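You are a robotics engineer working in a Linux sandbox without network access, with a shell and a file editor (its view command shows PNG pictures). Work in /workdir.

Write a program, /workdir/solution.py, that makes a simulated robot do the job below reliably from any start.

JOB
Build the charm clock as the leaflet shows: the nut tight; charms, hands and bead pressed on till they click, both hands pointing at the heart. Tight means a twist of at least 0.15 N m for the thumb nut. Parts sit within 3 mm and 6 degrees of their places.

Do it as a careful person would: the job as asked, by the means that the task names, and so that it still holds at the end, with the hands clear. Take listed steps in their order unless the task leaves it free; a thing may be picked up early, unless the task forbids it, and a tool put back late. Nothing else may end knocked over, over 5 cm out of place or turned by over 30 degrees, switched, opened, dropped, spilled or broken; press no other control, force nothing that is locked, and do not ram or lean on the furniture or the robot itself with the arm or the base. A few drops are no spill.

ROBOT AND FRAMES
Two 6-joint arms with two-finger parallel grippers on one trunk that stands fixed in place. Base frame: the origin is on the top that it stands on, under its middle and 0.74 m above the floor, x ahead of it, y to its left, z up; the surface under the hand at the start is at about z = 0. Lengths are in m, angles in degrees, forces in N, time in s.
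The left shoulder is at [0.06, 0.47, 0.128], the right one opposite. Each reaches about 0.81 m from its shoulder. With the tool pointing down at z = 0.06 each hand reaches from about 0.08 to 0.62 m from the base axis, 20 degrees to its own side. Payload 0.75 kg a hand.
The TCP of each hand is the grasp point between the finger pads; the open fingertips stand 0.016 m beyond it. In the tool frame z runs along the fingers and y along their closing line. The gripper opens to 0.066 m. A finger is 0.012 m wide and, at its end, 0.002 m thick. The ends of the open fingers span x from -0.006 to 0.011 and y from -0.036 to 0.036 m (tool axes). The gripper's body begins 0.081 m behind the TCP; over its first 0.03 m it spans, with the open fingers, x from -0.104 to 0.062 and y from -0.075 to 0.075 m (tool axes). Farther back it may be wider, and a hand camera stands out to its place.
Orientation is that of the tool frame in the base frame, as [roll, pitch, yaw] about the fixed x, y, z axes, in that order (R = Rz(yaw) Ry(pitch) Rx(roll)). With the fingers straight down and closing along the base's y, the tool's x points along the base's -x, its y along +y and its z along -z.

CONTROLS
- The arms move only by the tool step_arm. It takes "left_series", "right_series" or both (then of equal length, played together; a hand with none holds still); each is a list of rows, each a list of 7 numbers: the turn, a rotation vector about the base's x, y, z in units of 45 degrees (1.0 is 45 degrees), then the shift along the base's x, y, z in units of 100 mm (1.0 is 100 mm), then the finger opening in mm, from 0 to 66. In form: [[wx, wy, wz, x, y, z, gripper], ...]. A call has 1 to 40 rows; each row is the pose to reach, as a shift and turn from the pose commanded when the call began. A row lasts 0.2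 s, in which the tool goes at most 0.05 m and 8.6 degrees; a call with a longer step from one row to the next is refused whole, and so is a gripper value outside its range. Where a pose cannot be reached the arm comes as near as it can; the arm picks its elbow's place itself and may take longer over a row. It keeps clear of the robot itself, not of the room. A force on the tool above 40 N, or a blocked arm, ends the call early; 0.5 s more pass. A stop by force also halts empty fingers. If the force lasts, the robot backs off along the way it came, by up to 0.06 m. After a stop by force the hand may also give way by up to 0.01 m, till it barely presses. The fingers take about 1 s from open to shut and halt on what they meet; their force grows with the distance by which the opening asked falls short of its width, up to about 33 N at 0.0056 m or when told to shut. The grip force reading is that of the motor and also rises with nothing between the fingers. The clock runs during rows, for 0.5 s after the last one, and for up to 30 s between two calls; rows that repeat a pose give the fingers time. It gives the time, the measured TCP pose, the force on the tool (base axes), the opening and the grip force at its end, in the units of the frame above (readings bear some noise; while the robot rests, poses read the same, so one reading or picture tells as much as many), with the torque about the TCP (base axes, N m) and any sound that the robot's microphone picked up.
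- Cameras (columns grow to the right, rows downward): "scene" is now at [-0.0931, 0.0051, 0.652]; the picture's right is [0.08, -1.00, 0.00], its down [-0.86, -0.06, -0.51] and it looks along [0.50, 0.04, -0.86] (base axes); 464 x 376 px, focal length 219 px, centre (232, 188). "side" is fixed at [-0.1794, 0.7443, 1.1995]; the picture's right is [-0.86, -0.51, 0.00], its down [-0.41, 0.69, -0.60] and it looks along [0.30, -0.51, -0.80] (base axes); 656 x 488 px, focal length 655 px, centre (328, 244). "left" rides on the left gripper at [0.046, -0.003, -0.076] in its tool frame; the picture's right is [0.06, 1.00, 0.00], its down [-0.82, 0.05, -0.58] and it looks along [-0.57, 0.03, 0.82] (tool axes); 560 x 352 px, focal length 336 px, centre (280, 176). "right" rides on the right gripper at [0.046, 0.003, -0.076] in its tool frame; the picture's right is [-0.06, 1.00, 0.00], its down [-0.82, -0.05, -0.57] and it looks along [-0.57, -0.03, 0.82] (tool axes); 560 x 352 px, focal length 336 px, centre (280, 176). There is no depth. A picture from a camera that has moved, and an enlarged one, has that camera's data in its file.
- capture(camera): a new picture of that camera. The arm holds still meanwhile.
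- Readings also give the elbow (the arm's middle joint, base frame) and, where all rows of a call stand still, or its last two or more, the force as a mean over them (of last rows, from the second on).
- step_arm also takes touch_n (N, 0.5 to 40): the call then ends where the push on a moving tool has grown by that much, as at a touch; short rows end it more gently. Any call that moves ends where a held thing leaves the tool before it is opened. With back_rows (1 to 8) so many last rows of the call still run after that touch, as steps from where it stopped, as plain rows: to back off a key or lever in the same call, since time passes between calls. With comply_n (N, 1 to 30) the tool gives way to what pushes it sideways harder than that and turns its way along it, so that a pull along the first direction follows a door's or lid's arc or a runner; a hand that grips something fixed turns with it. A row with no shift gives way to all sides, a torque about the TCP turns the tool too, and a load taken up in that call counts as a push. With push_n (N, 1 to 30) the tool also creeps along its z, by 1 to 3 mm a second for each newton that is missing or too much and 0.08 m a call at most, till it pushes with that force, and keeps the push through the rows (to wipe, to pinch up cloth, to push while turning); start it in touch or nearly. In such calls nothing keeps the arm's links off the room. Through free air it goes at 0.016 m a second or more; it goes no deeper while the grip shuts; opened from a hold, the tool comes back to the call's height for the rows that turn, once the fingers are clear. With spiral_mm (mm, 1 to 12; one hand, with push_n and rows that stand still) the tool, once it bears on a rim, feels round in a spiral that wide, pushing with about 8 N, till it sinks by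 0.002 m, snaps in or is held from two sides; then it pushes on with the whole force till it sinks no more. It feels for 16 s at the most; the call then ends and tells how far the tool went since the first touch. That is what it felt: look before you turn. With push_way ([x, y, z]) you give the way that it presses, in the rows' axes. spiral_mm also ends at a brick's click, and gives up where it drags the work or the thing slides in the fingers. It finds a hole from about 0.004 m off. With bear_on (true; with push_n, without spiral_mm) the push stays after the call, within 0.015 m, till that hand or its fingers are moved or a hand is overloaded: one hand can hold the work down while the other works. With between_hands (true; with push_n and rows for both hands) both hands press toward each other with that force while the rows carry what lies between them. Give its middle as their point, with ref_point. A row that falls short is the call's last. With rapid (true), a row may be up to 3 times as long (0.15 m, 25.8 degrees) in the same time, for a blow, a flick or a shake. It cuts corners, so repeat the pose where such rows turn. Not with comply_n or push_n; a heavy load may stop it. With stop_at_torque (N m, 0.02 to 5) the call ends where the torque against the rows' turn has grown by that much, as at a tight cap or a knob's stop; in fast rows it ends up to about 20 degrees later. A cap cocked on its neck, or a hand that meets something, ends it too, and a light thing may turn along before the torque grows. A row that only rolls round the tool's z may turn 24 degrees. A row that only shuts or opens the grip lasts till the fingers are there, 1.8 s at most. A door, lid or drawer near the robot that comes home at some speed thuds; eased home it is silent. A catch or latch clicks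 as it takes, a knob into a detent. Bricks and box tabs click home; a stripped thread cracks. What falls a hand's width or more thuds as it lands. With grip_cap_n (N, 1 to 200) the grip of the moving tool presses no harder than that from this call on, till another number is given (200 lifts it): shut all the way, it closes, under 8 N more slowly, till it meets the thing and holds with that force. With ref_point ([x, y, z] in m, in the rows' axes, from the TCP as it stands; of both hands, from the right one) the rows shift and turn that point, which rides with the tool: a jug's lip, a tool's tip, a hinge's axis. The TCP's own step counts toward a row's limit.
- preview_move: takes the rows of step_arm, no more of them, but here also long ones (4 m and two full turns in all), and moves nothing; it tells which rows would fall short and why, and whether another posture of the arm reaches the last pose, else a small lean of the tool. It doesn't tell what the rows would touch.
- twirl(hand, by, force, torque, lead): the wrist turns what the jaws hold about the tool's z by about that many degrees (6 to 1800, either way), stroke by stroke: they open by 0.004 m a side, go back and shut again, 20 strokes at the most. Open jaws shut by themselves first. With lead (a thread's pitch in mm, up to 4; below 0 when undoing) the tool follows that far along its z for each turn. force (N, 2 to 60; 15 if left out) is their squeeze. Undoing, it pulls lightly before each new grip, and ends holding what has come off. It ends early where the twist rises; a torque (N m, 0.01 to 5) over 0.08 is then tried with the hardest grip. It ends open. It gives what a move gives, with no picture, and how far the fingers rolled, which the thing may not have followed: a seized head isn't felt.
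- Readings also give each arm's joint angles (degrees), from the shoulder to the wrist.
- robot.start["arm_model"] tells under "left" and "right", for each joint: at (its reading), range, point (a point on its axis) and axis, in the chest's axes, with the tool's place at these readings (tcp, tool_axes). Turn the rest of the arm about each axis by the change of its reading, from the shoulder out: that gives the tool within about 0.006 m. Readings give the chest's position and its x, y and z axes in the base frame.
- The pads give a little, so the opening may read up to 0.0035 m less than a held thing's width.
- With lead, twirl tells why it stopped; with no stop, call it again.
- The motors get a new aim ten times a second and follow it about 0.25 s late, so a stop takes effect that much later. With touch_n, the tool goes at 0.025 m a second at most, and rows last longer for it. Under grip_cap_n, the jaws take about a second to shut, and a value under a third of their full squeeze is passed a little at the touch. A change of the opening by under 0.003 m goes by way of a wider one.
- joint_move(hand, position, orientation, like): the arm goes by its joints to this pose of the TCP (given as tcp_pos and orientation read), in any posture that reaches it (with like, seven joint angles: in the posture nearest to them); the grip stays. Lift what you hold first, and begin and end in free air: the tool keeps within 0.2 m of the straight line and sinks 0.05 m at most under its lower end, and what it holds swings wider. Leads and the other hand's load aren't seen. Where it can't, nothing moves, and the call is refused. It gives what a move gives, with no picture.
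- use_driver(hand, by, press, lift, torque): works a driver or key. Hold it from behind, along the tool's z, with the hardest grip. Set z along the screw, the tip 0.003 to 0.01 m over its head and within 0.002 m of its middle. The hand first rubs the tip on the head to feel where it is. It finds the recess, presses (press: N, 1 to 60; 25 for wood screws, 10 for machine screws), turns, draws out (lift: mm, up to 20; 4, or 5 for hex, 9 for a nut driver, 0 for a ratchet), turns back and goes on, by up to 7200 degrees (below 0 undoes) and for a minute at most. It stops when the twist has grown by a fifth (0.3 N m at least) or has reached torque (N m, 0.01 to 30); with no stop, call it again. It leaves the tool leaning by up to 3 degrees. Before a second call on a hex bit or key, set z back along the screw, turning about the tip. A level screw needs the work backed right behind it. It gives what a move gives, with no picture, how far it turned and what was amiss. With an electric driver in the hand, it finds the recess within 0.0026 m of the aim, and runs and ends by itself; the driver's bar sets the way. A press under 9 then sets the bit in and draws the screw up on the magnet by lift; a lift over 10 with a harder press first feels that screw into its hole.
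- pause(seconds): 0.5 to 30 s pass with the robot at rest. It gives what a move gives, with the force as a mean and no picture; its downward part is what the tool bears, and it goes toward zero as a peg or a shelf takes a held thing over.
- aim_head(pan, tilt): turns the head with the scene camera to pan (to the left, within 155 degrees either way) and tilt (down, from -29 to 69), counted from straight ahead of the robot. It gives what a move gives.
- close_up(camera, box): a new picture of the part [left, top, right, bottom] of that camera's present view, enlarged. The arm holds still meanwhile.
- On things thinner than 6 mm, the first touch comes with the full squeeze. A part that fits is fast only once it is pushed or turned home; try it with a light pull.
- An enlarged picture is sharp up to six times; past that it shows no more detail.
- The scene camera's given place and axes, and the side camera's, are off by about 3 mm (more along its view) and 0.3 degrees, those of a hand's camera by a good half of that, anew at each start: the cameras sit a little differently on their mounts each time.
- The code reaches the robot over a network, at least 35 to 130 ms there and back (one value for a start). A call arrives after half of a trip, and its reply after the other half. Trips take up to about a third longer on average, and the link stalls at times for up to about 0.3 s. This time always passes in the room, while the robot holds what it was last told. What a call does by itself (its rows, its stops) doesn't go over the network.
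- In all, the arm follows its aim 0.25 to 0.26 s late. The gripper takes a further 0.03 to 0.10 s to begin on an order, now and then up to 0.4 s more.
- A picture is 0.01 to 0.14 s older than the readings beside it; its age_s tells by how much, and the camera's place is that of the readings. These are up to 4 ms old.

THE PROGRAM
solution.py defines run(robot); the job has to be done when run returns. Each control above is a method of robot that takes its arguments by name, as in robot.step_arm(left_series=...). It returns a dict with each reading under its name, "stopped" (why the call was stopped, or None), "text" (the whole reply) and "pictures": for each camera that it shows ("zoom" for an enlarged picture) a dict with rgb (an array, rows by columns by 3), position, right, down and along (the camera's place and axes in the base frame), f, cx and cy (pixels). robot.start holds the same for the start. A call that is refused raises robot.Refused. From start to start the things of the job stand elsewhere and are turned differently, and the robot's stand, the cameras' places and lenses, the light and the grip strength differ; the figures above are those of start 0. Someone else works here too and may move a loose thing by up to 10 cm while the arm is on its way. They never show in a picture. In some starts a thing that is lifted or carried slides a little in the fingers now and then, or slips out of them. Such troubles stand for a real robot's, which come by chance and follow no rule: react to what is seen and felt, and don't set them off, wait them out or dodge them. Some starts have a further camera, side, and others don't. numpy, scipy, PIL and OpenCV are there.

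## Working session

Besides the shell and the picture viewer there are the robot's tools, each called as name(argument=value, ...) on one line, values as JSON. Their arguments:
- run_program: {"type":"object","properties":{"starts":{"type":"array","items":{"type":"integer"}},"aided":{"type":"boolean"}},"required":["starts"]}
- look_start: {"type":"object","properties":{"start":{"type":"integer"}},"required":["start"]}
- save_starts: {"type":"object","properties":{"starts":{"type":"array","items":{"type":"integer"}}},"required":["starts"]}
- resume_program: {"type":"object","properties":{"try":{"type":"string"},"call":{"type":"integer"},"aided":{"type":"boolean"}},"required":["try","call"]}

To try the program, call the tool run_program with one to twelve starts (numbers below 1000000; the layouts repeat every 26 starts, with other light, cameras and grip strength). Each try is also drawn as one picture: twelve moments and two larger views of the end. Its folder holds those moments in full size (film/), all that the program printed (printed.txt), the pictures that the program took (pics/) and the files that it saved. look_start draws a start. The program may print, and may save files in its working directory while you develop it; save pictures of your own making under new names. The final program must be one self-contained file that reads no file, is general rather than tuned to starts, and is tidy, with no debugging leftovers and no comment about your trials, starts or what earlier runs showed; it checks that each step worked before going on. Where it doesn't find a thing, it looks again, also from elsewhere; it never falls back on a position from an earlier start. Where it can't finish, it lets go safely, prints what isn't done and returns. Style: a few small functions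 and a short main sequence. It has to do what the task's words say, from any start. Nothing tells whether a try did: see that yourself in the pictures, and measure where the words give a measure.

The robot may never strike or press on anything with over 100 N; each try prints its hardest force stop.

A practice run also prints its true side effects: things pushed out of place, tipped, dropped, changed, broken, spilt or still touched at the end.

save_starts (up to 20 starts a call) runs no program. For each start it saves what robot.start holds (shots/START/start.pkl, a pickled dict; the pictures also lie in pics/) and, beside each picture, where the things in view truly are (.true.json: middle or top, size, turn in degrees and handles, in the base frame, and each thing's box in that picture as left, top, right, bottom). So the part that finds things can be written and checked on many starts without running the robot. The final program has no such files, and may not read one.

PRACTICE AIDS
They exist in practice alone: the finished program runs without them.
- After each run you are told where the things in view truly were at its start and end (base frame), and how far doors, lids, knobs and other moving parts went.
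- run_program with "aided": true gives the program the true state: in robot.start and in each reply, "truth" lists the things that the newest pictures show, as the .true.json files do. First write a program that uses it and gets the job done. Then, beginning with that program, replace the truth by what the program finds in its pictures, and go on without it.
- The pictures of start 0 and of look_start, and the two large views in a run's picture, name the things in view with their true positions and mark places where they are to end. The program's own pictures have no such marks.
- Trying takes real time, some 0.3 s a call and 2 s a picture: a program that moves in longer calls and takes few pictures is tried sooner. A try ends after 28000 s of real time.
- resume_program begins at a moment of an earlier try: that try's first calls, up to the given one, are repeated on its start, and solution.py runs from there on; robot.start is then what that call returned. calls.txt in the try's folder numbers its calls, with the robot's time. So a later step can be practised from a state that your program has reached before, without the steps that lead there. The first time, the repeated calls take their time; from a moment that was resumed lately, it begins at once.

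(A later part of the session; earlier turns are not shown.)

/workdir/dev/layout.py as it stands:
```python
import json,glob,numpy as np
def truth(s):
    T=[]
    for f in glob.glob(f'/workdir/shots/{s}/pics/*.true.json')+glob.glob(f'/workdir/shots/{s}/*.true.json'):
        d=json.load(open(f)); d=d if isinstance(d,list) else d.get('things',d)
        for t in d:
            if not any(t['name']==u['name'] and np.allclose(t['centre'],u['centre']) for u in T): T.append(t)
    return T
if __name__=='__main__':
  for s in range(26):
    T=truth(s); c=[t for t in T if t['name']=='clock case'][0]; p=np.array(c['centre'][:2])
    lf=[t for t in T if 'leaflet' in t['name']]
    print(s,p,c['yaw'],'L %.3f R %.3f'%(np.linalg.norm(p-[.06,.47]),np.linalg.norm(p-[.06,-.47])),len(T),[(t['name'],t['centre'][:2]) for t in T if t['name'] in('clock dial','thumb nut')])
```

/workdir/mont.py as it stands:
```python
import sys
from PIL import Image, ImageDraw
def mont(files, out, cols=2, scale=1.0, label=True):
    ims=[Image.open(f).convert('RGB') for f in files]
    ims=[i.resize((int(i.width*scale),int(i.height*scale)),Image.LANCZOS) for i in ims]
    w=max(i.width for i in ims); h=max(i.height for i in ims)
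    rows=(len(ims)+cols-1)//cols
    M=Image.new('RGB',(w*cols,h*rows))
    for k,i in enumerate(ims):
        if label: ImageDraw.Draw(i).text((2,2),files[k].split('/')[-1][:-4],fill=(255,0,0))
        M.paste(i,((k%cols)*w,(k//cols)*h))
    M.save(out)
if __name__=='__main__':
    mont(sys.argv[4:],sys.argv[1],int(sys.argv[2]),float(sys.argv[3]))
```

View /tmp/m.png

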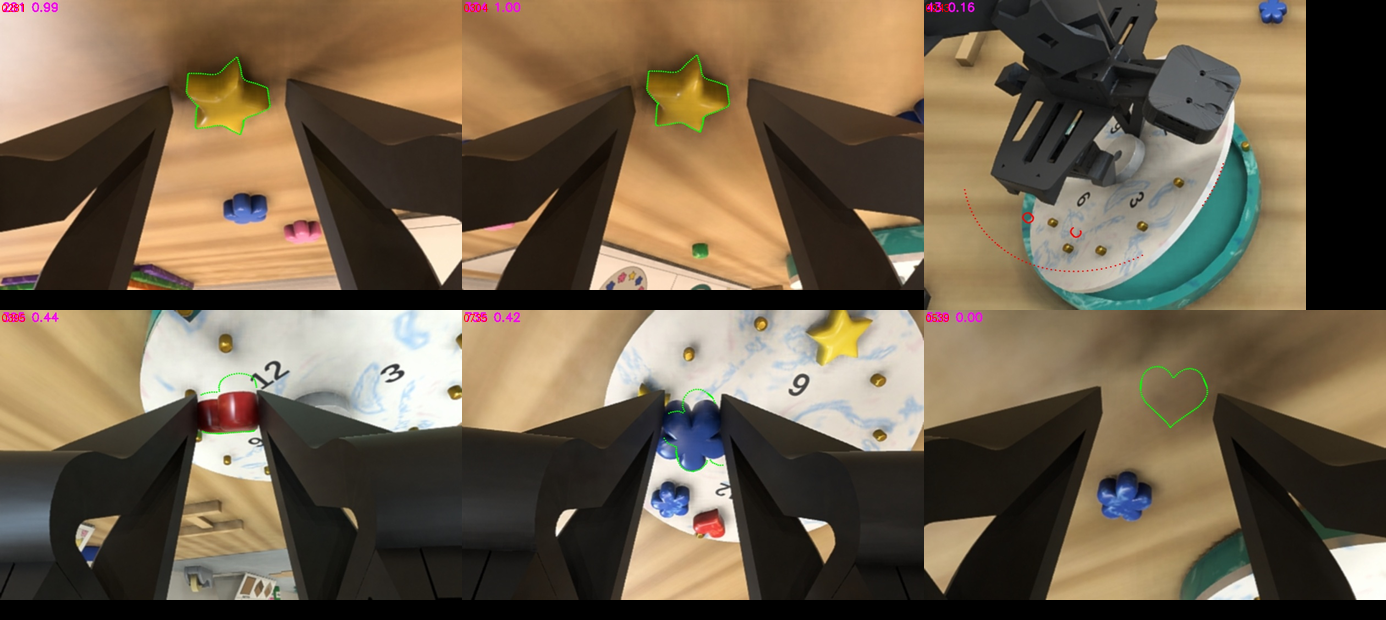

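```bash
cd /workdir && sed -n '/^\[469/,/^\[477/p' runs/027_start112/out.txt | cut -c1-140;  sed -n '/^\[553/,/^\[600/p' runs/027_start112/out.txt | grep -v sight| cut -c1-140 | tail -36; python3 mont.py /tmp/m.png 2 0.8 runs/027_start112/ov/0461.jpg runs/027_start112/ov/0469.jpg runs/027_start112/ov/0563.jpg runs/027_start112/ov/0570.jpg; grep -h -A30 "STEP heart" runs/027_start55/out.txt runs/027_start104/out.txt | grep -i "pick\|lower"; grep -h "lowered" runs/027_start{55,104,122}/out.txt
```

```text
[469|336s]  held heart [-0.6  0.1 20.3] d [ 0.0 -0.0  0.0] [-0.0  0.0  0.0] share 1.00 
[469|336s]  follow [414.9  33.2   1.9] y84.5 t0.0 d [-0.1  0.2 -0.0] share 0.88
[469|336s]  lower from [ 0.7  0.6 -7.2] [-0.4 -0.6  0.6]
[470|337s]    l cmd[ 0.4  0.3 -3.5]0° got[ 0.4 -0.6 -1.3] z56.5 F[ 1.2 -2.4  0.7] Tz0.07 w24.8 
[471|338s]    l cmd[ 0.2  0.7 -3.5]0° got[-0.4  0.1 -1.2] z55.3 F[ 3.6 -6.0  9.6] Tz0.05 w24.8 
[472|338s]    l cmd[ 0.0  0.0 -3.5]0° got[0.1 0.1 0.0] z55.3 F[ 2.8 -5.6 12.1] Tz0.03 w24.8 
[473|339s]    l cmd[ 0.0  0.0 -3.5]0° got[ 0.4 -0.1 -0.2] z55.1 F[ 2.6 -4.0 13.9] Tz0.06 w24.8 
[474|340s]    l cmd[ 0.0  0.0 -3.5]0° got[ 0.8 -0.2 -0.3] z54.8 F[ 1.9 -3.8 15.8] Tz0.05 w24.8 
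[475|341s]    l cmd[ 0.0  0.0 -3.5]0° got[ 0.4 -0.3 -0.1] z54.7 F[ 1.1 -2.7 17.6] Tz0.05 w24.8 
[476|342s]    l cmd[ 0.0  0.0 -3.5]0° got[ 0.4 -0.6 -0.1] z54.6 F[-0.7 -0.9 20.2] Tz0.05 w24.8 
[476|342s]  lowered to [-1.4  2.2 -4.0] [0.4 0.9 0.8] F20
[477|343s]    l cmd[ 0.0  0.0 15.1]0° got[-0.5  0.8  0.7] z55.3 F[-3.6  4.2  1.8] Tz-0.03 w24.8 
[571|432s]    l cmd[ 0.0 -0.5 -3.5]0° got[ 0.5 -1.0 -0.5] z56.8 F[ 0.3 -0.7  0.7] Tz0.03 w21.3 
[572|433s]    l cmd[-0.3  0.1 -3.5]0° got[ 0.0 -0.5 -2.4] z54.4 F[0.6 0.0 1.3] Tz-0.04 w21.3 
[573|434s]    l cmd[-0.3  0.4 -3.5]0° got[ 0.1 -0.4 -0.9] z53.5 F[ 0.4 -0.7  9.3] Tz0.01 w21.3 
[574|434s]    l cmd[ 0.0  0.0 -3.5]0° got[ 0.8 -0.7 -0.1] z53.4 F[ 0.0  0.5 12.4] Tz-0.01 w21.3 
[575|435s]    l cmd[ 0.0  0.0 -3.5]0° got[ 0.3 -0.8  0.0] z53.4 F[-1.3  0.6 15.1] Tz0.00 w21.3 
[576|436s]    l cmd[ 0.0  0.0 -3.5]0° got[ 0.5 -0.5  0.0] z53.4 F[-1.7  1.3 18.9] Tz0.03 w21.3 
[577|437s]    l cmd[ 0.0  0.0 -3.5]0° got[ 0.8 -0.6  0.0] z53.4 F[-1.4  1.3 20.5] Tz0.04 w21.3 
[577|437s]  lowered to [-3.0  3.7 -2.5] [1.1 0.7 0.6] F20
[578|438s]    l cmd[ 0.0  0.0 15.4]0° got[-2.8  3.0  0.2] z53.6 F[-2.3  2.5  2.6] Tz-0.01 w21.3 
[579|439s]    l cmd[-0.2  0.7 47.3]1° got[-2.0  2.4 26.4] z80.0 F[ 1.0 -0.6 -2.3] Tz0.00 w21.3 
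[580|439s]  held heart [ 1.2  2.4 18.4] d [ 0.3 -0.0 -0.5] [-0.2  0.2 -0.1] share 0.86 
[580|439s]  clock [414.4  34.7   1.6] y84.6 t0.0 d [ 1.2  1.0 -0.3] lean [ 0.6 -0.0  0.0] share 0.88
[581|440s]    l cmd[  3.0  -0.8 -15.7]3° got[  3.6  -1.8 -10.8] z69.3 F[ 5.0 -3.8  0.2] Tz-0.03 w21.3 
[582|441s]    l cmd[-0.6  1.0 -5.9]0° got[-1.1  1.1 -5.5] z63.8 F[ 4.5 -5.3 -0.2] Tz0.03 w21.3 
[583|441s]  held heart [ 1.1  2.5 18.5] d [-0.1  0.0  0.1] [-0.1  0.3  0.3] share 0.90 
[583|441s]  follow [414.2  34.8   0.8] y84.6 t0.0 d [-0.1  0.1 -0.8] share 0.89
[583|441s]  lower from [  0.4  -0.3 -14.4] [-0.2  0.1  0.1]
[584|442s]    l cmd[ 0.2 -0.2 -3.5]0° got[ 0.6 -1.0 -0.8] z63.0 F[ 3.0 -3.5 -0.2] Tz0.03 w21.3 
[585|443s]    l cmd[-0.1  0.4 -3.5]0° got[-0.5  0.4 -2.8] z60.2 F[ 4.0 -3.4 -0.4] Tz-0.01 w21.3 
[586|443s]    l cmd[ 0.2  0.2 -3.5]0° got[ 0.1  0.0 -1.6] z58.6 F[ 3.0 -3.0  0.6] Tz0.01 w21.3 
[587|444s]    l cmd[ 0.1  0.2 -3.5]0° got[-0.4  0.5 -3.1] z55.5 F[ 3.3 -2.7  0.1] Tz0.00 w21.3 
[588|445s]    l cmd[ 0.3 -0.1 -3.5]0° got[ 0.2 -0.5 -0.5] z55.0 F[ 0.8 -1.8  0.0] Tz-0.03 w21.3 
[589|446s]    l cmd[ 0.2  0.2 -3.5]0° got[ 0.7 -0.8 -1.0] z54.0 F[ 1.2 -1.9  3.6] Tz-0.02 w21.3 
[590|446s]    l cmd[-0.2  0.7 -3.5]0° got[ 0.3 -0.2 -0.3] z53.7 F[ 0.9 -1.0  8.2] Tz0.00 w21.3 
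[591|447s]    l cmd[ 0.0  0.0 -3.5]0° got[ 0.4 -0.1 -0.2] z53.5 F[-1.0  0.1 11.7] Tz0.05 w21.3 
[592|448s]    l cmd[ 0.0  0.0 -3.5]0° got[ 0.5 -0.5  0.0] z53.5 F[-1.6  1.1 13.8] Tz0.01 w21.3 
[593|449s]    l cmd[ 0.0  0.0 -3.5]0° got[ 0.6 -0.7  0.0] z53.5 F[-1.2  2.0 17.7] Tz-0.01 w21.3 
[594|449s]    l cmd[ 0.0  0.0 -3.5]0° got[ 0.8 -0.5  0.2] z53.7 F[-1.8  1.6 18.9] Tz0.05 w21.3 
[595|450s]    l cmd[ 0.0  0.0 -3.5]0° got[ 0.8 -0.8 -0.4] z53.3 F[-2.3  3.3 21.0] Tz0.00 w21.3 
[595|450s]  lowered to [-3.7  3.9 -4.0] [2.2 2.5 0.0] F21
[596|451s]    l cmd[ 0.0  0.0 15.7]0° got[-2.6  2.6  0.3] z53.6 F[-1.6  2.1  4.0] Tz-0.05 w21.3 
[597|452s]    l cmd[-1.1  1.3 45.7]2° got[-4.6  4.2 28.9] z82.5 F[-1.0  0.3 -1.9] Tz-0.02 w21.3 
[598|452s]  held heart [ 2.0  2.3 17.0] d [ 0.9 -0.1 -1.5] [-0.2  0.5  0.2] share 0.92 
[598|452s]  clock [414.7  35.1   1.9] y84.6 t0.0 d [0.5 0.3 1.1] lean [ 0.7 -0.4  0.0] share 0.93
[599|454s]    l cmd[  4.9  -3.1 -19.0]2° got[ 6.7 -5.6 -8.8] z73.9 F[ 2.3 -2.1  1.0] Tz-0.01 w21.3 
[600|454s]    l cmd[ -1.8   2.5 -11.0]1° got[-1.0  1.9 -5.1] z68.8 F[0.7 0.2 1.6] Tz0.01 w21.3 
[192|205s] survey {'heart': [[171, -399]], 'star': [[184, -259], [320, -251], [237, -313]], 'blue flower': [[404, -174], [180, -201], [265, -252], [402, -309]], 'pink flower': [[258, -186], [102, -246], [258, -370], [302, -332]], 'hour hand': [[170, 176]], 'minute hand': [[141, 317]], 'bead': [[337, -170]]}
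[216|205s] PICK heart right cost 2.3 at [ 171.4 -398.7    0.0] y-150.9 t0.0 heading 29 tilt 12 spin 0
[198|205s] survey {'heart': [[287, -311]], 'star': [[237, -250], [451, -267], [366, -326]], 'blue flower': [[277, -132], [348, -188], [293, -256], [469, -343]], 'pink flower': [[167, -309], [287, -189], [294, -406], [530, -309]], 'hour hand': [[173, 74]], 'minute hand': [[148, 242]], 'bead': [[483, -145]]}
[200|205s] PICK heart right cost 2.7 at [ 287.2 -311.2    0.0] y32.2 t0.0 heading 75 tilt -20 spin 0
[216|233s]  lower from [ -0.4  -0.4 -11.1] [-0.2  0.3  0.2]
[220|236s]  lowered to [-2.0 -0.3 -0.5] [-0.6  1.0 -0.0] F2
[42|34s]  lowered to [-0.8  0.1 -5.3] [ 0.3 -0.4 -0.2] F13
[88|80s]  lowered to [ 1.1  0.6 -4.1] [0.6 0.0 0.2] F13
[241|244s]  lowered to [-1.7  0.2 -1.0] [ 0.2 -0.1  0.5] F2
[269|272s]  lowered to [-0.6 -1.9 -0.2] [-1.3  0.2 -0.6] F21
[292|296s]  lowered to [ 0.3 -0.2 -0.1] [ 0.1  0.2 -0.2] F6
[317|318s]  lowered to [-0.3 -0.3  0.3] [-1.0  0.4  0.2] F15
[340|338s]  lowered to [ 1.0 -0.8 -0.1] [-0.8  0.0 -0.2] F7
[364|362s]  lowered to [-0.5  0.8  0.6] [0.4 0.1 0.2] F12
[388|384s]  lowered to [ 0.6 -1.3 -0.7] [-0.8  0.5 -0.9] F13
[412|405s]  lowered to [ 0.3 -1.4 -0.4] [ 0.7 -0.3 -0.3] F6
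[434|427s]  lowered to [ 0.7 -0.7 -0.1] [-0.9  0.0  0.1] F4
[47|40s]  lowered to [-0.5  0.8  0.1] [0.7 0.4 0.4] F12
[94|85s]  lowered to [-0.2 -0.2 -3.6] [ 0.4  0.1 -0.3] F10
[220|236s]  lowered to [-2.0 -0.3 -0.5] [-0.6  1.0 -0.0] F2
[243|258s]  lowered to [-0.5  0.6  1.2] [-0.3  0.1 -0.5] F9
[267|278s]  lowered to [-0.4  0.1  0.9] [-0.1  0.2 -0.5] F8
[55|53s]  lowered to [-1.3  1.2  0.1] [ 1.0 -0.5 -0.7] F7
[86|85s]  lowered to [ 0.2 -0.0 -0.6] [ 1.0 -0.3 -0.1] F16
[122|113s]  lowered to [-0.2  1.0 -3.9] [ 0.2  0.3 -0.2] F16
[240|245s]  lowered to [-0.8 -0.2 -3.1] [ 0.8  0.6 -0.4] F18
[388|442s]  lowered to [-1.7 -9.2  1.0] [-4.5  1.2  0.1] F20
[414|471s]  lowered to [-1.4 -1.0 -6.8] [-0.9  0.6 -0.1] F12
[438|496s]  lowered to [-0.8  0.7 -0.3] [ 0.1 -0.1  0.1] F5
[645|533s]  lowered to [-0.4 -0.5  0.7] [-1.1  0.3  0.4] F5
[671|562s]  lowered to [0.5 1.1 2.2] [0.8 0.7 0.0] F17
[696|586s]  lowered to [-1.1  1.6  2.3] [ 1.5  0.4 -0.6] F6
[720|609s]  lowered to [ 1.0 -0.0  0.1] [1.5 0.1 0.6] F11
[755|644s]  lowered to [ 0.3 -0.3 -0.8] [ 0.4  0.3 -0.3] F5
[779|671s]  lowered to [0.1 0.2 0.8] [ 0.1  0.1 -0.3] F10
[803|694s]  lowered to [-1.4  0.3  1.4] [ 0.1  0.9 -0.7] F10
[825|721s]  lowered to [ 0.7  0.6 -1.6] [ 0.3  0.0 -0.2] F5
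[1023|806s]  lowered to [-1.4  2.7  1.7] [ 0.3  0.2 -0.2] F12
[1046|831s]  lowered to [0.8 0.4 1.3] [ 0.9  0.8 -0.3] F6
[1069|855s]  lowered to [-0.3 -0.0 -0.1] [1.1 0.3 0.4] F14
[1094|880s]  lowered to [0.5 0.7 0.9] [ 0.8 -0.3  0.3] F17
[1119|908s]  lowered to [ 0.0  0.2 -3.6] [-0.3  0.1  0.0] F9
```

View /tmp/m.png

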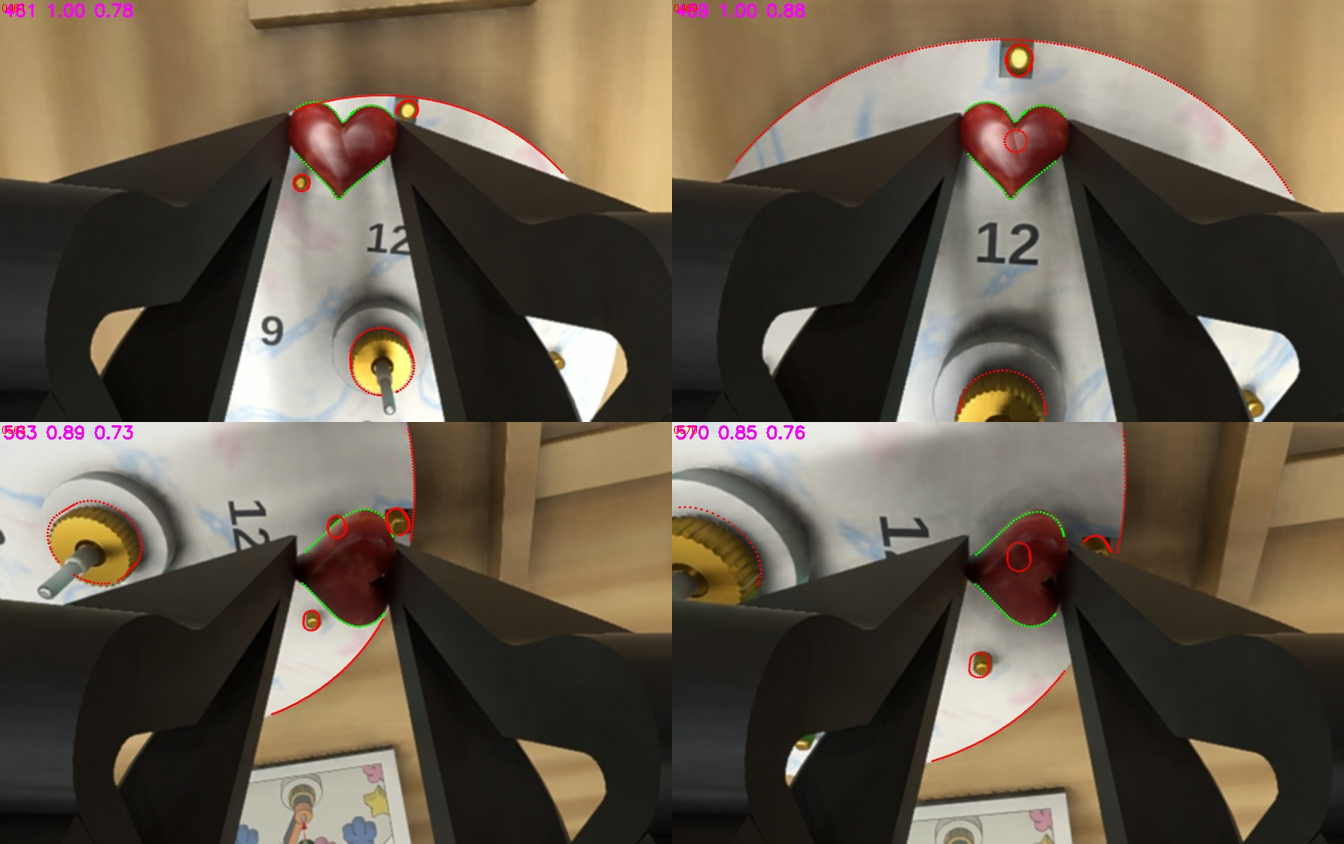

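```bash
cd /workdir && f=runs/027_start122/out.txt; sed -n '/^\[141/,/^\[200/p' $f | grep -v " cmd\|preview" | cut -c1-150 | grep -v "sight nut" | head -40; echo ...; sed -n '/^\[340/,/^\[396/p' $f | grep -v " cmd\|preview\|sight" | cut -c1-150;  echo ...; sed -n '/^\[724/,/^\[736/p' $f | grep -v "preview" | cut -c1-150; echo ...; sed -n '/^\[827/,/^\[936/p' $f | cut -c1-170 | awk 'NR<6 || NR%8==0'
```

```text
[142|136s]  clock [188.8 209.6  -1.5] y-66.7 t0.0 d [ 4.2  6.7 -1.5] lean [-2.9 -1.9  0.0] share 0.98
[151|146s] EVENT None stopped in row 8 (left hand): the held thing left the tool; the commanded pose is now the measured one
[151|146s] !! fasten_nut the arm was stopped on its way
[151|146s] TAKE_STOCK clicks 0 done 1
[156|152s] find_clock [184.6 202.9   0.0] y-64.5 t0.0 leaflet [570.0 200.0   0.0] y0.0 t0.0
[156|152s] STEP nut real 265s
[165|152s] survey {'nut': [[430, 293]], 'heart': [[264, -181]], 'star': [[228, -50], [275, 12], [429, -75]], 'blue flower': [[201, 4], [333, -10], [39
[167|152s] PICK nut left cost 4.0 at [429.7 293.4   0.0] y-9.8 t0.0 heading -115 tilt 0 spin 15
[169|170s] !! sight the nut is not where it was
[169|170s] !! pick_up the nut is not where it was
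[169|170s] !! fasten_nut the nut is not where it was
[169|170s] TAKE_STOCK clicks 0 done 1
[172|174s] find_clock [184.6 202.9   0.0] y-64.5 t0.0 leaflet [570.0 200.0   0.0] y0.0 t0.0
[172|174s] STEP nut real 307s
[181|174s] survey {'nut': [[383, 216]], 'heart': [[264, -182]], 'star': [[228, -50], [275, 12], [429, -75]], 'blue flower': [[201, 4], [333, -10], [39
[183|174s] PICK nut left cost 4.0 at [382.8 215.6   0.0] y8.0 t0.0 heading -127 tilt 0 spin 45
[197|201s] !! pick_up the nut is not between the fingers
[197|201s] !! fasten_nut the nut is not between the fingers
[197|201s] TAKE_STOCK clicks 0 done 1
...
[343|397s] EVENT None stopped in row 11 (right hand): the held thing left the tool; the commanded pose is now the measured one
[343|397s] !! press_fit the arm was stopped on its way
[343|397s] TAKE_STOCK clicks 0 done 2
[348|402s] find_clock [175.0 222.3   0.0] y-66.9 t0.0 leaflet [570.0 200.0   0.0] y0.0 t0.0
[348|402s] STEP heart at 12 real 683s
[357|402s] survey {'heart': [[261, -174]], 'star': [[228, -50], [275, 12], [428, -75]], 'blue flower': [[201, 4], [333, -10], [395, 105], [508, -146]]
[359|402s] PICK heart right cost 5.9 at [ 261.0 -173.6    0.0] y139.3 t0.0 heading -84 tilt -28 spin 0
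[370|428s]  held heart [ 5.9  1.5 18.0] d [-0.3 -0.1 -0.2] [-0.1 -0.2 -0.6] share 0.99 
[370|428s]  clock [170.2 228.7   5.6] y-67.3 t0.0 d [-4.8  6.4  5.6] lean [-1.1  1.8  0.0] share 0.92
[374|431s]  held heart [ 5.7  1.3 18.4] d [-0.2 -0.2  0.4] [ 0.2 -0.2  0.0] share 1.00 
[374|431s]  follow [170.0 228.7   5.5] y-67.3 t0.0 d [-0.2  0.0 -0.1] share 0.78
[374|431s]  lower from [ 0.3  0.8 -7.2] [-0.2  0.1  0.3]
[388|442s]  lowered to [-1.7 -9.2  1.0] [-4.5  1.2  0.1] F20
[395|448s] !! see_held the heart sits badly between the fingers
[395|448s] !! press_fit the heart sits badly between the fingers
[395|448s] TAKE_STOCK clicks 0 done 2
...
...
[827|724s]    r cmd[ 0.0  0.0 40.0]0° got[-1.7 -4.3 23.4] z41.6 F[ 0.5  0.0 -2.5] Tz-0.03 w33.0 
[828|724s]   preview left [163.8  20.0  13.6] -117 t: row 2, 3, 4 (row 2: the arm would meet the other arm; short by 0.144 m and 32.0 de
[830|724s]   preview left [163.9  20.0  13.6] -81 t: row 2, 3, 4 (row 2: the arm would meet the other arm; short by 0.102 m and 16.0 de
[832|724s]   preview left [167.1  21.6  13.6] -45 t: row 2, 3, 4 (row 2: the arm would meet the other arm; short by 0.121 m and 10.0 de
[834|724s]   preview left [167.2  21.7  13.6] -9 t: row 2, 3, 4 (row 2: the arm would meet the other arm; short by 0.12 m and 3.0 degr
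[840|724s]   preview left [166.7  25.0  13.6] 27 t: row 2, 3, 4 (row 2: the arm would meet the other arm; short by 0.095 m and 5.0 deg
[856|724s]   preview left [164.3  17.6  13.7] -81 t: row 2, 3, 4 (row 2: the arm would meet the other arm; short by 0.126 m and 20.0 de
[872|724s]   preview left [169.7  21.3  13.7] -9 t: row 2, 3, 4 (row 2: the arm would meet the other arm; short by 0.114 m and 3.0 deg
[888|724s]   preview left [164.5  24.1  14.8] -225 t: row 3, 4, 5 (row 3: the arm would meet the other arm; short by 0.113 m and 50.0 de
[904|724s]   preview left [162.7  25.7  15.5] -45 t: row 2, 3, 4 (row 2: the arm would meet the other arm; short by 0.083 m and 8.0 deg
[920|724s]   preview left [170.5  18.3  13.1] -45 t: row 2, 3, 4 (row 2: the arm would meet the other arm; short by 0.127 m and 12.0 de
[935|724s] !! press_fit the blue flower is out of reach
[966|753s] TAKE_STOCK clicks 7 done 9
[990|775s]    l cmd[ 1.5  1.5 -4.6]0° got[ 1.3  1.1 -6.0] z32.2 F[ 1.1 -0.8  1.2] Tz-0.02 w41.8 
[997|781s] !! see_clock the clock is not where it was
[1016|800s]    l cmd[-153.4 -468.9 -243.7]66° got[-153.2 -465.8 -243.4] z39.1 F[ 0.7 -0.2  1.4] Tz-0.02 w26.3 
[1023|806s]    l cmd[-0.8  1.5 -3.5]0° got[ 0.0 -0.2 -0.4] z17.1 F[ 0.1  0.1 11.9] Tz0.02 w26.3 
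[1030|818s]    l cmd[-150.1 -463.1 -240.9]138° got[-149.0 -460.7 -235.8] z59.7 F[-0.9 -0.7  1.5] Tz0.02 w41.2 
[1038|825s]    l cmd[ 71.8 217.2  82.2]13° got[ 70.9 214.2  80.4] z97.0 F[ 2.4 -2.7  0.8] Tz0.00 w26.7 
[1043|829s]    l cmd[-0.2 -0.6 -3.5]0° got[ 0.6 -1.8 -4.8] z57.1 F[ 0.1 -0.9  1.8] Tz-0.02 w26.7 
[1048|834s] STEP pink flower at 2 real 1539s
[1057|843s]    l cmd[-0.7 -0.9 -3.1]0° got[-0.5 -1.0 -2.8] z20.1 F[ 0.6 -0.6  1.5] Tz0.02 w41.5 
[1064|852s]    l cmd[ 1.6 -0.2 -2.2]0° got[ 1.5 -0.5 -1.7] z58.5 F[0.0 0.2 1.1] Tz0.02 w26.3 
[1069|855s]  lowered to [-0.3 -0.0 -0.1] [1.1 0.3 0.4] F14
[1076|863s]  sight pink flower [121.7 -72.6  -2.2] y16.2 t0.7 d [ 2.3  7.5 -2.2] share 0.89
[1084|872s]    l cmd[  5.3 349.9  82.1]16° got[  4.3 349.6  87.6] z105.2 F[0.6 0.4 1.5] Tz-0.01 w26.4 
[1090|876s]  held pink flower [ 3.1  1.1 19.7] d [-0.0 -0.0  0.0] [ 0.2 -0.3  0.1] share 0.93 
[1095|880s]    l cmd[0.0 0.0 6.8]0° got[-0.5  2.6  0.0] z48.6 F[ 2.0 -1.6 -3.2] Tz-0.02 w26.4 
[1104|894s]  sight pink flower [ 334.1 -137.6    2.6] y11.5 t0.6 d [-7.6  8.4  2.6] share 0.95
[1112|900s]    r cmd[0.0 0.0 0.0]0° got[-0.3  0.1 -0.1] z19.2 F[-2.4 -2.3  0.2] Tz-0.01 w26.7 
[1118|907s]    r cmd[-0.4  0.4 -3.5]0° got[-0.8  0.0 -4.7] z21.1 F[0.1 0.2 0.8] Tz0.02 w26.7 
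[1127|911s]   preview left [167.9  22.2  13.6] -9 t: row 2, 3, 4 (row 2: the arm would meet the other arm; short by 0.13 m and 3.0 degr
[1143|911s]   preview left [165.4  24.6  14.8] 27 t: row 2, 3, 4 (row 2: the arm would meet the other arm; short by 0.125 m and 7.0 deg
[1159|911s]   preview left [170.4  21.9  13.7] -9 t: row 2, 3, 4 (row 2: the arm would meet the other arm; short by 0.124 m and 3.0 deg
[1175|911s]   preview left [166.0  24.9  15.4] -153 t: row 3, 4, 5 (row 3: the arm would meet the other arm; short by 0.104 m and 32.0 de
[1191|911s]   preview left [159.5  23.4  13.7] -189 t: row 3, 4, 5 (row 3: the arm would meet the other arm; short by 0.168 m and 62.0 de
[1207|911s]   preview left [161.7  23.1  15.5] -9 t: row 2, 3, 4 (row 2: the arm would meet the other arm; short by 0.131 m and 8.0 deg
[1223|911s]   preview left [171.2  18.9  13.1] -45 t: row 2, 3, 4 (row 2: the arm would meet the other arm; short by 0.137 m and 13.0 de
[1245|930s] !! take_stock the dial was not found
[1290|953s] !! find_clock the dial was not found
[1320|968s] TAKE_STOCK clicks 10 done 12
```

```bash
cd /workdir && f=runs/027_start122/out.txt; sed -n '/^\[142/,/^\[151/p' $f | cut -c1-140; sed -n '/^\[183/,/^\[197/p' $f | cut -c1-140; sed -n '/^\[374/,/^\[389/p' $f | cut -c1-140 | awk 'NR%2==0'; awk '/^\[72[1-9]|^\[73[0-5]/' $f | cut -c1-140; ls runs/027_start122/ov | awk '$1>"0183" && $1<"0198" || $1>"0720" && $1<"0736"' | tr '\n' ' '
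```

```text
[142|136s]  clock [188.8 209.6  -1.5] y-66.7 t0.0 d [ 4.2  6.7 -1.5] lean [-2.9 -1.9  0.0] share 0.98
[143|140s]    l cmd[ 273.0   43.9 -108.1]33° got[ 274.2   41.9 -105.8] z56.9 F[0.4 0.3 0.9] Tz-0.05 w37.0 
[144|140s]  sight nut [430.7 289.5  -7.9] y9.9 t0.3 d [-5.3 -0.7 -7.9] share 0.89
[145|141s]    l cmd[ -7.1  -4.9 -25.9]1° got[ -7.5  -5.9 -27.1] z30.2 F[ 0.9 -0.8  0.6] Tz0.02 w37.0 
[146|141s]  sight nut [432.0 291.9  -2.1] y9.9 t0.6 d [1.2 2.4 5.8] share 0.86
[147|142s]    l cmd[  2.1   2.5 -11.6]1° got[  1.3  -0.3 -11.6] z18.7 F[ 0.2 -0.1  1.4] Tz-0.01 w37.0 
[148|143s]    l cmd[ 0.8  2.8 -2.2]0° got[ 0.9  3.6 -2.7] z16.0 F[ 0.9 -0.5  2.2] Tz0.05 w37.0 
[149|143s]  sight nut [431.6 292.1  -1.2] y9.9 t0.9 d [-0.3  0.2  0.9] share 0.93
[150|144s]    l cmd[0.0 0.0 0.0]0° got[-0.2 -0.4 -0.7] z15.8 F[-1.2  0.2  6.2] Tz-0.01 w21.2 
[151|146s] EVENT None stopped in row 8 (left hand): the held thing left the tool; the commanded pose is now the measured one
[183|174s] PICK nut left cost 4.0 at [382.8 215.6   0.0] y8.0 t0.0 heading -127 tilt 0 spin 45
[184|192s]    l cmd[  52.9 -249.4 -216.8]126° got[  51.4 -247.4 -206.5] z64.9 F[1.3 0.0 1.4] Tz0.00 w37.2 
[185|192s]  sight nut [378.0 216.8  -8.6] y8.0 t0.3 d [-4.8  1.3 -8.6] share 0.84
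[186|194s]    l cmd[ -7.5  -6.0 -33.8]2° got[ -8.1  -6.2 -35.4] z30.0 F[-0.3 -0.8  1.5] Tz0.00 w37.2 
[187|194s]  sight nut [380.4 219.2  -2.4] y8.0 t0.7 d [2.4 2.4 6.2] share 0.93
[188|195s]    l cmd[  2.8   1.5 -12.0]1° got[ -0.4  -1.0 -13.4] z17.0 F[0.1 1.1 0.6] Tz0.04 w37.2 
[189|196s]    l cmd[ 3.2  2.5 -0.8]0° got[ 0.3  0.5 -1.1] z15.9 F[-5.2  2.2  5.9] Tz-0.02 w36.4 
[190|196s]    l cmd[2.9 2.0 0.0]0° got[ 0.2 -0.1  0.0] z15.9 F[-7.8  1.7  5.9] Tz-0.01 w36.2 
[191|196s]  sight nut [380.3 219.0  -1.3] y8.0 t1.4 d [-0.1 -0.3  1.1] share 0.88
[192|197s]    l cmd[2.4 1.0 0.0]0° got[ 0.8 -1.0 -0.6] z15.9 F[-8.3  2.7  7.6] Tz-0.06 w35.9 
[193|198s]    l cmd[1.5 2.0 0.0]0° got[0.5 0.2 0.0] z15.9 F[-7.1  1.1  5.0] Tz-0.06 w36.1 
[194|199s]    l cmd[1.0 1.8 0.0]0° got[0.6 0.2 0.0] z15.9 F[-6.2 -0.2  7.5] Tz-0.08 w36.2 
[195|199s]  sight nut [380.0 219.1  -1.7] y8.0 t2.4 d [-0.3  0.2 -0.4] share 0.88
[196|200s]    l cmd[0.0 0.0 6.2]0° got[ 6.3  9.1 -0.3] z16.2 F[-2.3  0.6 -1.2] Tz0.01 w37.0 
[197|201s]    l cmd[0.0 0.0 0.0]0° got[-0.3  1.1  0.2] z16.4 F[-1.0  1.8  0.0] Tz0.03 w17.9 
[374|431s]  follow [170.0 228.7   5.5] y-67.3 t0.0 d [-0.2  0.0 -0.1] share 0.78
[375|432s]    r cmd[ 0.2  0.5 -3.5]0° got[ 0.4  0.6 -1.3] z60.3 F[0.1 1.0 1.2] Tz0.00 w22.2 
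[377|433s]    r cmd[-0.0 -0.5 -3.5]0° got[ 0.6  1.0 -0.1] z59.9 F[0.0 0.4 5.4] Tz0.00 w22.2 
[379|435s]    r cmd[ 0.0  0.0 -3.5]0° got[ 0.1  0.5 -0.1] z59.2 F[ 0.9  2.7 10.2] Tz-0.03 w22.0 
[381|437s]    r cmd[ 0.0  0.0 -3.5]0° got[ 0.0  1.0 -0.5] z58.4 F[ 1.0  3.2 12.6] Tz0.01 w21.9 
[383|438s]    r cmd[ 0.0  0.0 -3.5]0° got[ 0.2  0.8 -0.9] z57.3 F[ 1.6  4.1 12.5] Tz0.02 w21.9 
[385|440s]    r cmd[ 0.0  0.0 -3.5]0° got[ 0.1  0.5 -0.3] z53.9 F[ 0.3  1.4 16.1] Tz0.00 w21.3 
[387|441s]    r cmd[ 0.0  0.0 -3.5]0° got[ 0.1  0.5 -0.1] z53.8 F[-0.1 -2.8 18.3] Tz0.00 w21.5 
[388|442s]  lowered to [-1.7 -9.2  1.0] [-4.5  1.2  0.1] F20
[721|610s]    l cmd[0.0 0.0 4.4]0° got[-0.1  0.0 -0.1] z45.8 F[-1.7  0.0  3.6] Tz0.00 w26.5 
[722|611s]    l cmd[0.0 0.0 0.0]0° got[ 1.2  0.8 -0.3] z45.5 F[-0.1 -1.7  4.7] Tz0.03 w33.9 
[723|612s]    l cmd[ 0.0  0.0 40.0]0° got[-1.4  4.5 32.2] z77.7 F[ 0.0 -0.2 -2.0] Tz-0.02 w33.9 
[723|612s] DONE blue flower at 1
[723|612s] STEP blue flower at 4 real 1135s
[725|612s] PICK blue flower left cost 0.6 at [394.9 105.4   0.0] y-1.2 t0.0 heading -55 tilt 0 spin 72
[726|617s]    l cmd[226.0 -52.1 -23.1]107° got[227.9 -56.6 -14.6] z63.1 F[0.4 0.2 2.0] Tz0.03 w41.4 
[727|617s]  sight blue flower [393.6 111.1   0.5] y-3.4 t0.1 d [-1.3  5.7  0.5] share 0.97
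[728|618s]    l cmd[  0.4   4.7 -23.7]3° got[ -0.8   5.0 -26.0] z37.3 F[ 1.3 -1.4  1.4] Tz-0.01 w41.4 
[729|618s]  sight blue flower [393.2 111.0   0.1] y-3.5 t0.9 d [-0.4 -0.1 -0.5] share 0.96
[730|620s]    l cmd[  1.1  -1.0 -15.8]1° got[  1.9  -2.1 -14.2] z22.8 F[ 0.2 -0.2  1.4] Tz-0.01 w41.4 
[731|620s]    l cmd[-0.8  1.1 -4.1]0° got[-1.0  1.1 -4.5] z18.3 F[ 1.5 -1.0  1.1] Tz0.00 w41.4 
[732|620s]  sight blue flower [392.9 111.1   0.3] y-3.7 t1.2 d [-0.3  0.1  0.2] share 0.95
[733|622s]    l cmd[0.0 0.0 0.0]0° got[ 1.1  0.3 -1.7] z17.1 F[-0.7  0.4  5.2] Tz0.03 w26.5 
[734|625s]    l cmd[-280.9  132.1   81.3]4° got[-278.5  131.1   85.9] z103.0 F[0.6 0.3 0.7] Tz0.02 w20.5 
[735|625s] !! see_held the blue flower sits badly between the fingers
[735|625s] !! press_fit the blue flower sits badly between the fingers
[735|625s] TAKE_STOCK clicks 5 done 7
0185.jpg 0187.jpg 0191.jpg 0195.jpg 0727.jpg 0729.jpg 0732.jpg 0735.jpg 
```

```bash
cd /workdir && sed -n '/^\[12[0-9]|/,/^\[155/p' runs/027_start112/out.txt | cut -c1-175 | tail -24; grep -h "!! see_clock" runs/027_*/out.txt | uniq; python3 mont.py /tmp/m.png 3 0.55 runs/027_start122/ov/0185.jpg runs/027_start122/ov/0191.jpg runs/027_start122/ov/0997.jpg runs/027_start112/ov/0929.jpg $(ls runs/027_start55/ov/* | awk -F/ '$4>"0244" && $4<"0270"' | head -5)
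```

```text
[132|109s]    l cmd[-0.4  0.5 -8.7]0° got[ 0.5 -1.0 -9.3] z66.6 F[ 4.8 -4.7  0.2] Tz-0.02 w45.4 
[133|110s]    l cmd[-0.9  1.5 -1.4]0° got[-2.0  2.0 -6.9] z59.7 F[ 5.6 -6.9  0.0] Tz-0.03 w45.4 
[134|110s]  clock [413.4  31.9  -0.3] y100.9 t0.0 d [-0.2  0.6 -1.4] lean [ 0.4 -0.2  0.0] share 0.98
[135|111s]    l cmd[ 0.0  0.0 16.1]0° got[ 0.5 -0.5 15.8] z75.5 F[ 0.3 -0.1 -2.2] Tz0.01 w45.4 
[136|112s]    l cmd[ 0.5  0.8 -9.5]0° got[-0.2  0.1 -8.3] z67.2 F[ 4.3 -6.7  0.0] Tz-0.01 w45.4 
[137|113s]    l cmd[ 0.7  0.7 -3.4]0° got[ 0.7 -0.8 -1.0] z66.2 F[ 4.4 -5.6  0.6] Tz0.00 w45.4 
[138|114s]    l cmd[ 0.0  1.5 -2.4]0° got[ 0.4  2.2 -4.4] z61.8 F[ 5.9 -6.3  0.6] Tz0.00 w45.4 
[139|114s]  clock [413.8  31.4   0.7] y100.9 t0.0 d [ 0.4 -0.5  1.0] lean [ 0.4 -0.1  0.0] share 0.98
[140|115s]    l cmd[ 0.0  0.0 15.0]0° got[ 0.0  1.0 10.1] z71.8 F[ 0.4 -0.5 -1.7] Tz0.01 w45.4 
[141|116s]    l cmd[ 0.4 -1.9 -5.3]0° got[ 0.4 -0.4  0.4] z72.2 F[ 0.9 -1.3  0.0] Tz-0.03 w45.4 
[142|117s]    l cmd[ 0.0 -1.5 -5.7]0° got[ 1.3 -1.6  0.1] z72.3 F[ 0.0  1.0 -0.5] Tz0.01 w45.4 
[143|117s]    l cmd[-1.3  0.1 -5.8]0° got[-0.8 -1.3 -5.9] z66.4 F[ 3.4 -3.9  0.4] Tz-0.03 w45.4 
[144|117s]  clock [412.8  31.0   0.3] y100.8 t0.0 d [-1.0 -0.4 -0.4] lean [ 0.5 -0.1  0.0] share 0.97
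[145|119s]    l cmd[-0.9  1.7 -2.3]0° got[-0.9  1.9 -6.4] z60.2 F[ 4.2 -5.9  0.1] Tz0.03 w45.4 
[146|119s]  clock [413.6  31.6   0.8] y100.9 t0.0 d [0.7 0.6 0.5] lean [ 0.5 -0.1  0.0] share 0.97
[147|120s]    l cmd[ 0.0  0.0 16.5]0° got[-1.0  1.7  9.5] z69.9 F[ 1.1 -0.4 -1.7] Tz-0.02 w45.4 
[148|121s]    l cmd[ 2.0 -1.1 -3.5]0° got[ 1.4 -1.8  3.5] z73.4 F[-1.5  2.4 -1.6] Tz-0.04 w45.4 
[149|122s]    l cmd[ 0.6  0.7 -6.7]0° got[ 1.1 -0.9 -2.5] z70.9 F[ 3.7 -4.3  1.8] Tz0.02 w45.4 
[150|122s]    l cmd[-0.5  1.6 -4.4]0° got[-0.9  2.4 -9.1] z61.8 F[ 4.9 -5.8 -0.1] Tz0.01 w45.4 
[151|122s]  clock [413.9  31.7   0.6] y100.9 t0.0 d [ 0.3  0.1 -0.2] lean [ 0.5 -0.1  0.0] share 0.97
[152|124s]    l cmd[ 0.0  0.0 14.6]0° got[-0.7  0.9  9.9] z72.0 F[ 0.3 -1.5 -1.9] Tz0.00 w45.4 
[153|124s]    l cmd[ 1.3 -1.6 -5.6]0° got[ 1.0 -0.5  0.9] z72.9 F[-1.9  2.2 -1.7] Tz0.01 w45.4 
[154|125s]    l cmd[ 0.3 -1.1 -6.4]0° got[ 2.5 -3.0  0.1] z73.0 F[ 1.1 -2.8  1.8] Tz0.00 w45.4 
[155|126s]    l cmd[-2.2  1.9 -6.5]1° got[-1.4  1.2 -2.8] z70.2 F[ 1.4 -1.5  0.4] Tz0.00 w45.4 
[929|758s] !! see_clock the clock is not where it was
[997|781s] !! see_clock the clock is not where it was
[272|274s] !! see_clock the clock is not where it was
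```

View /tmp/m.png

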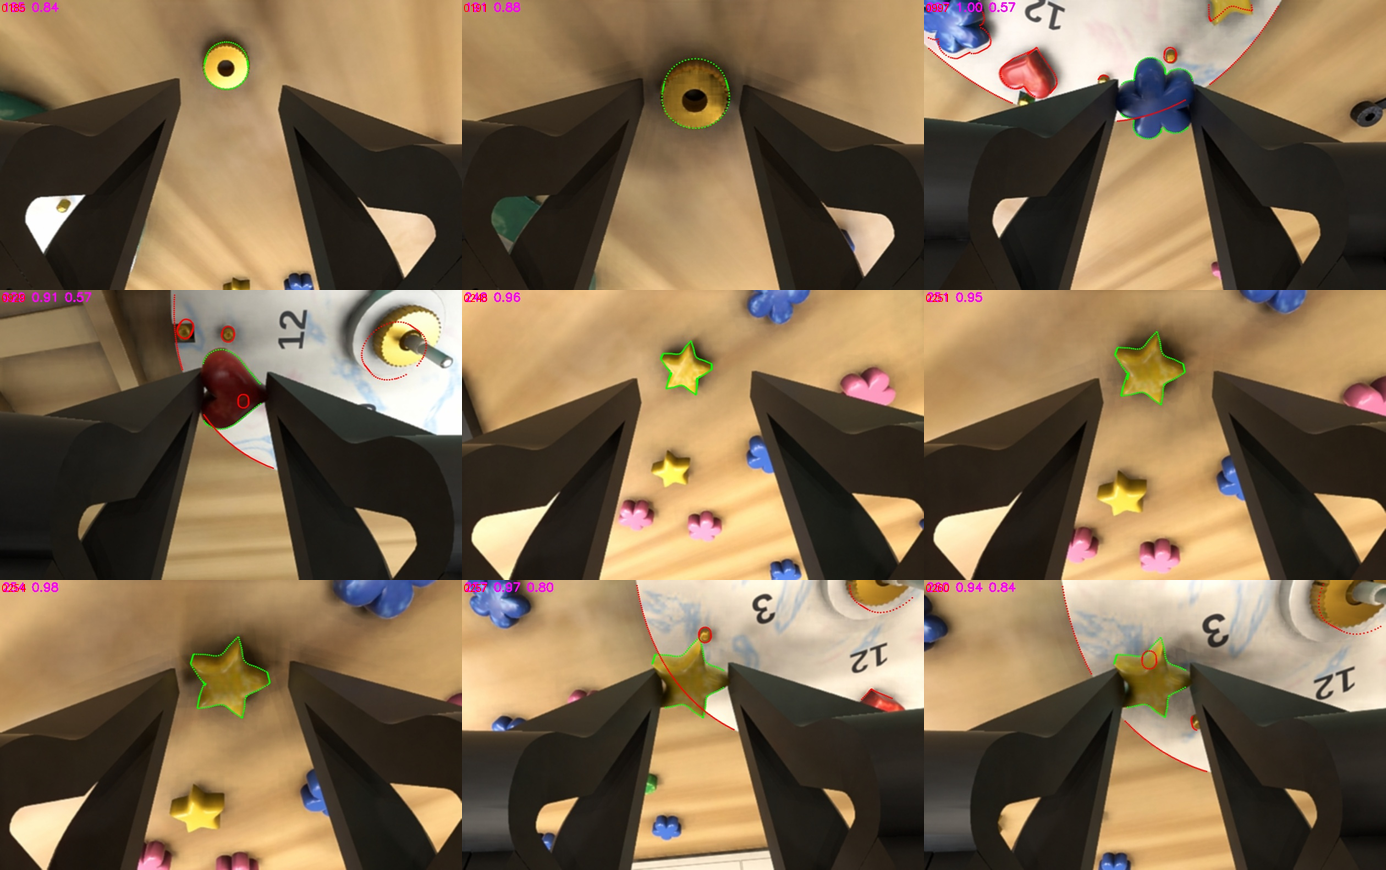

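```bash
cd /workdir && python3 - <<'E'
import sys; sys.path.insert(0,'dev')
from layout import truth
seen=set()
for s in (0,8,18):
  for t in truth(s):
    if t['name'] not in seen: seen.add(t['name']); print(t['name'],t['size'],{k:v for k,v in t.items() if k not in('name','size','box','centre','yaw')})
import re,glob,numpy as np
pre=[];free=[]
for f in glob.glob('runs/027*/out.txt'):
    L=open(f).read().split('\n')
    for i,l in enumerate(L):
        m=re.search(r' z([\d.]+) F\[\s*(\S+)\s+(\S+)\s+(\S+?)\s*\]',l)
        if not m: continue
        if l.rstrip().endswith('snap'):
            m0=re.search(r'F\[\s*(\S+)\s+(\S+)\s+(\S+?)\s*\]',L[i-1]); 
            if m0: pre.append((float(m0[3]),float(m[4])))
        if float(m[1])>78: free.append(float(m[4]))
print(sorted(pre)); print(np.percentile(free,[0,1,50,95,99,100]))
E
```

```text
clock case [0.2, 0.2, 0.074] {'tilt': 0, 'foot_top_z': [0.0, 0.074]}
clock dial [0.2, 0.2, 0.016] {'tilt': 0, 'foot_top_z': [0.0, 0.016]}
thumb nut [0.024, 0.024, 0.009] {'tilt': 0, 'foot_top_z': [0.0, 0.009]}
flower charm [0.028, 0.028, 0.012] {'tilt': 0, 'foot_top_z': [0.0, 0.012]}
star charm [0.027, 0.028, 0.012] {'tilt': 0, 'foot_top_z': [0.0, 0.012]}
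heart charm [0.026, 0.023, 0.012] {'tilt': 0, 'foot_top_z': [0.0, 0.012]}
hour hand [0.016, 0.054, 0.009] {'tilt': 0, 'foot_top_z': [0.0, 0.009]}
minute hand [0.016, 0.078, 0.009] {'tilt': 0, 'foot_top_z': [0.0, 0.009]}
[(-0.3, 5.1), (0.5, 5.4), (0.9, 7.1), (1.2, 16.7), (1.3, 9.0), (1.5, 8.4), (1.8, 12.8), (1.8, 17.0), (2.1, 4.1), (2.1, 10.5), (2.2, 5.5), (2.2, 14.1), (2.2, 14.7), (2.4, 10.3), (2.6, 1.7), (2.7, 6.2), (3.1, 6.0), (3.2, 2.0), (3.4, 11.1), (3.9, 12.4)]
[-4.1   -3.459 -1.05   1.695  2.1   22.2  ]
```

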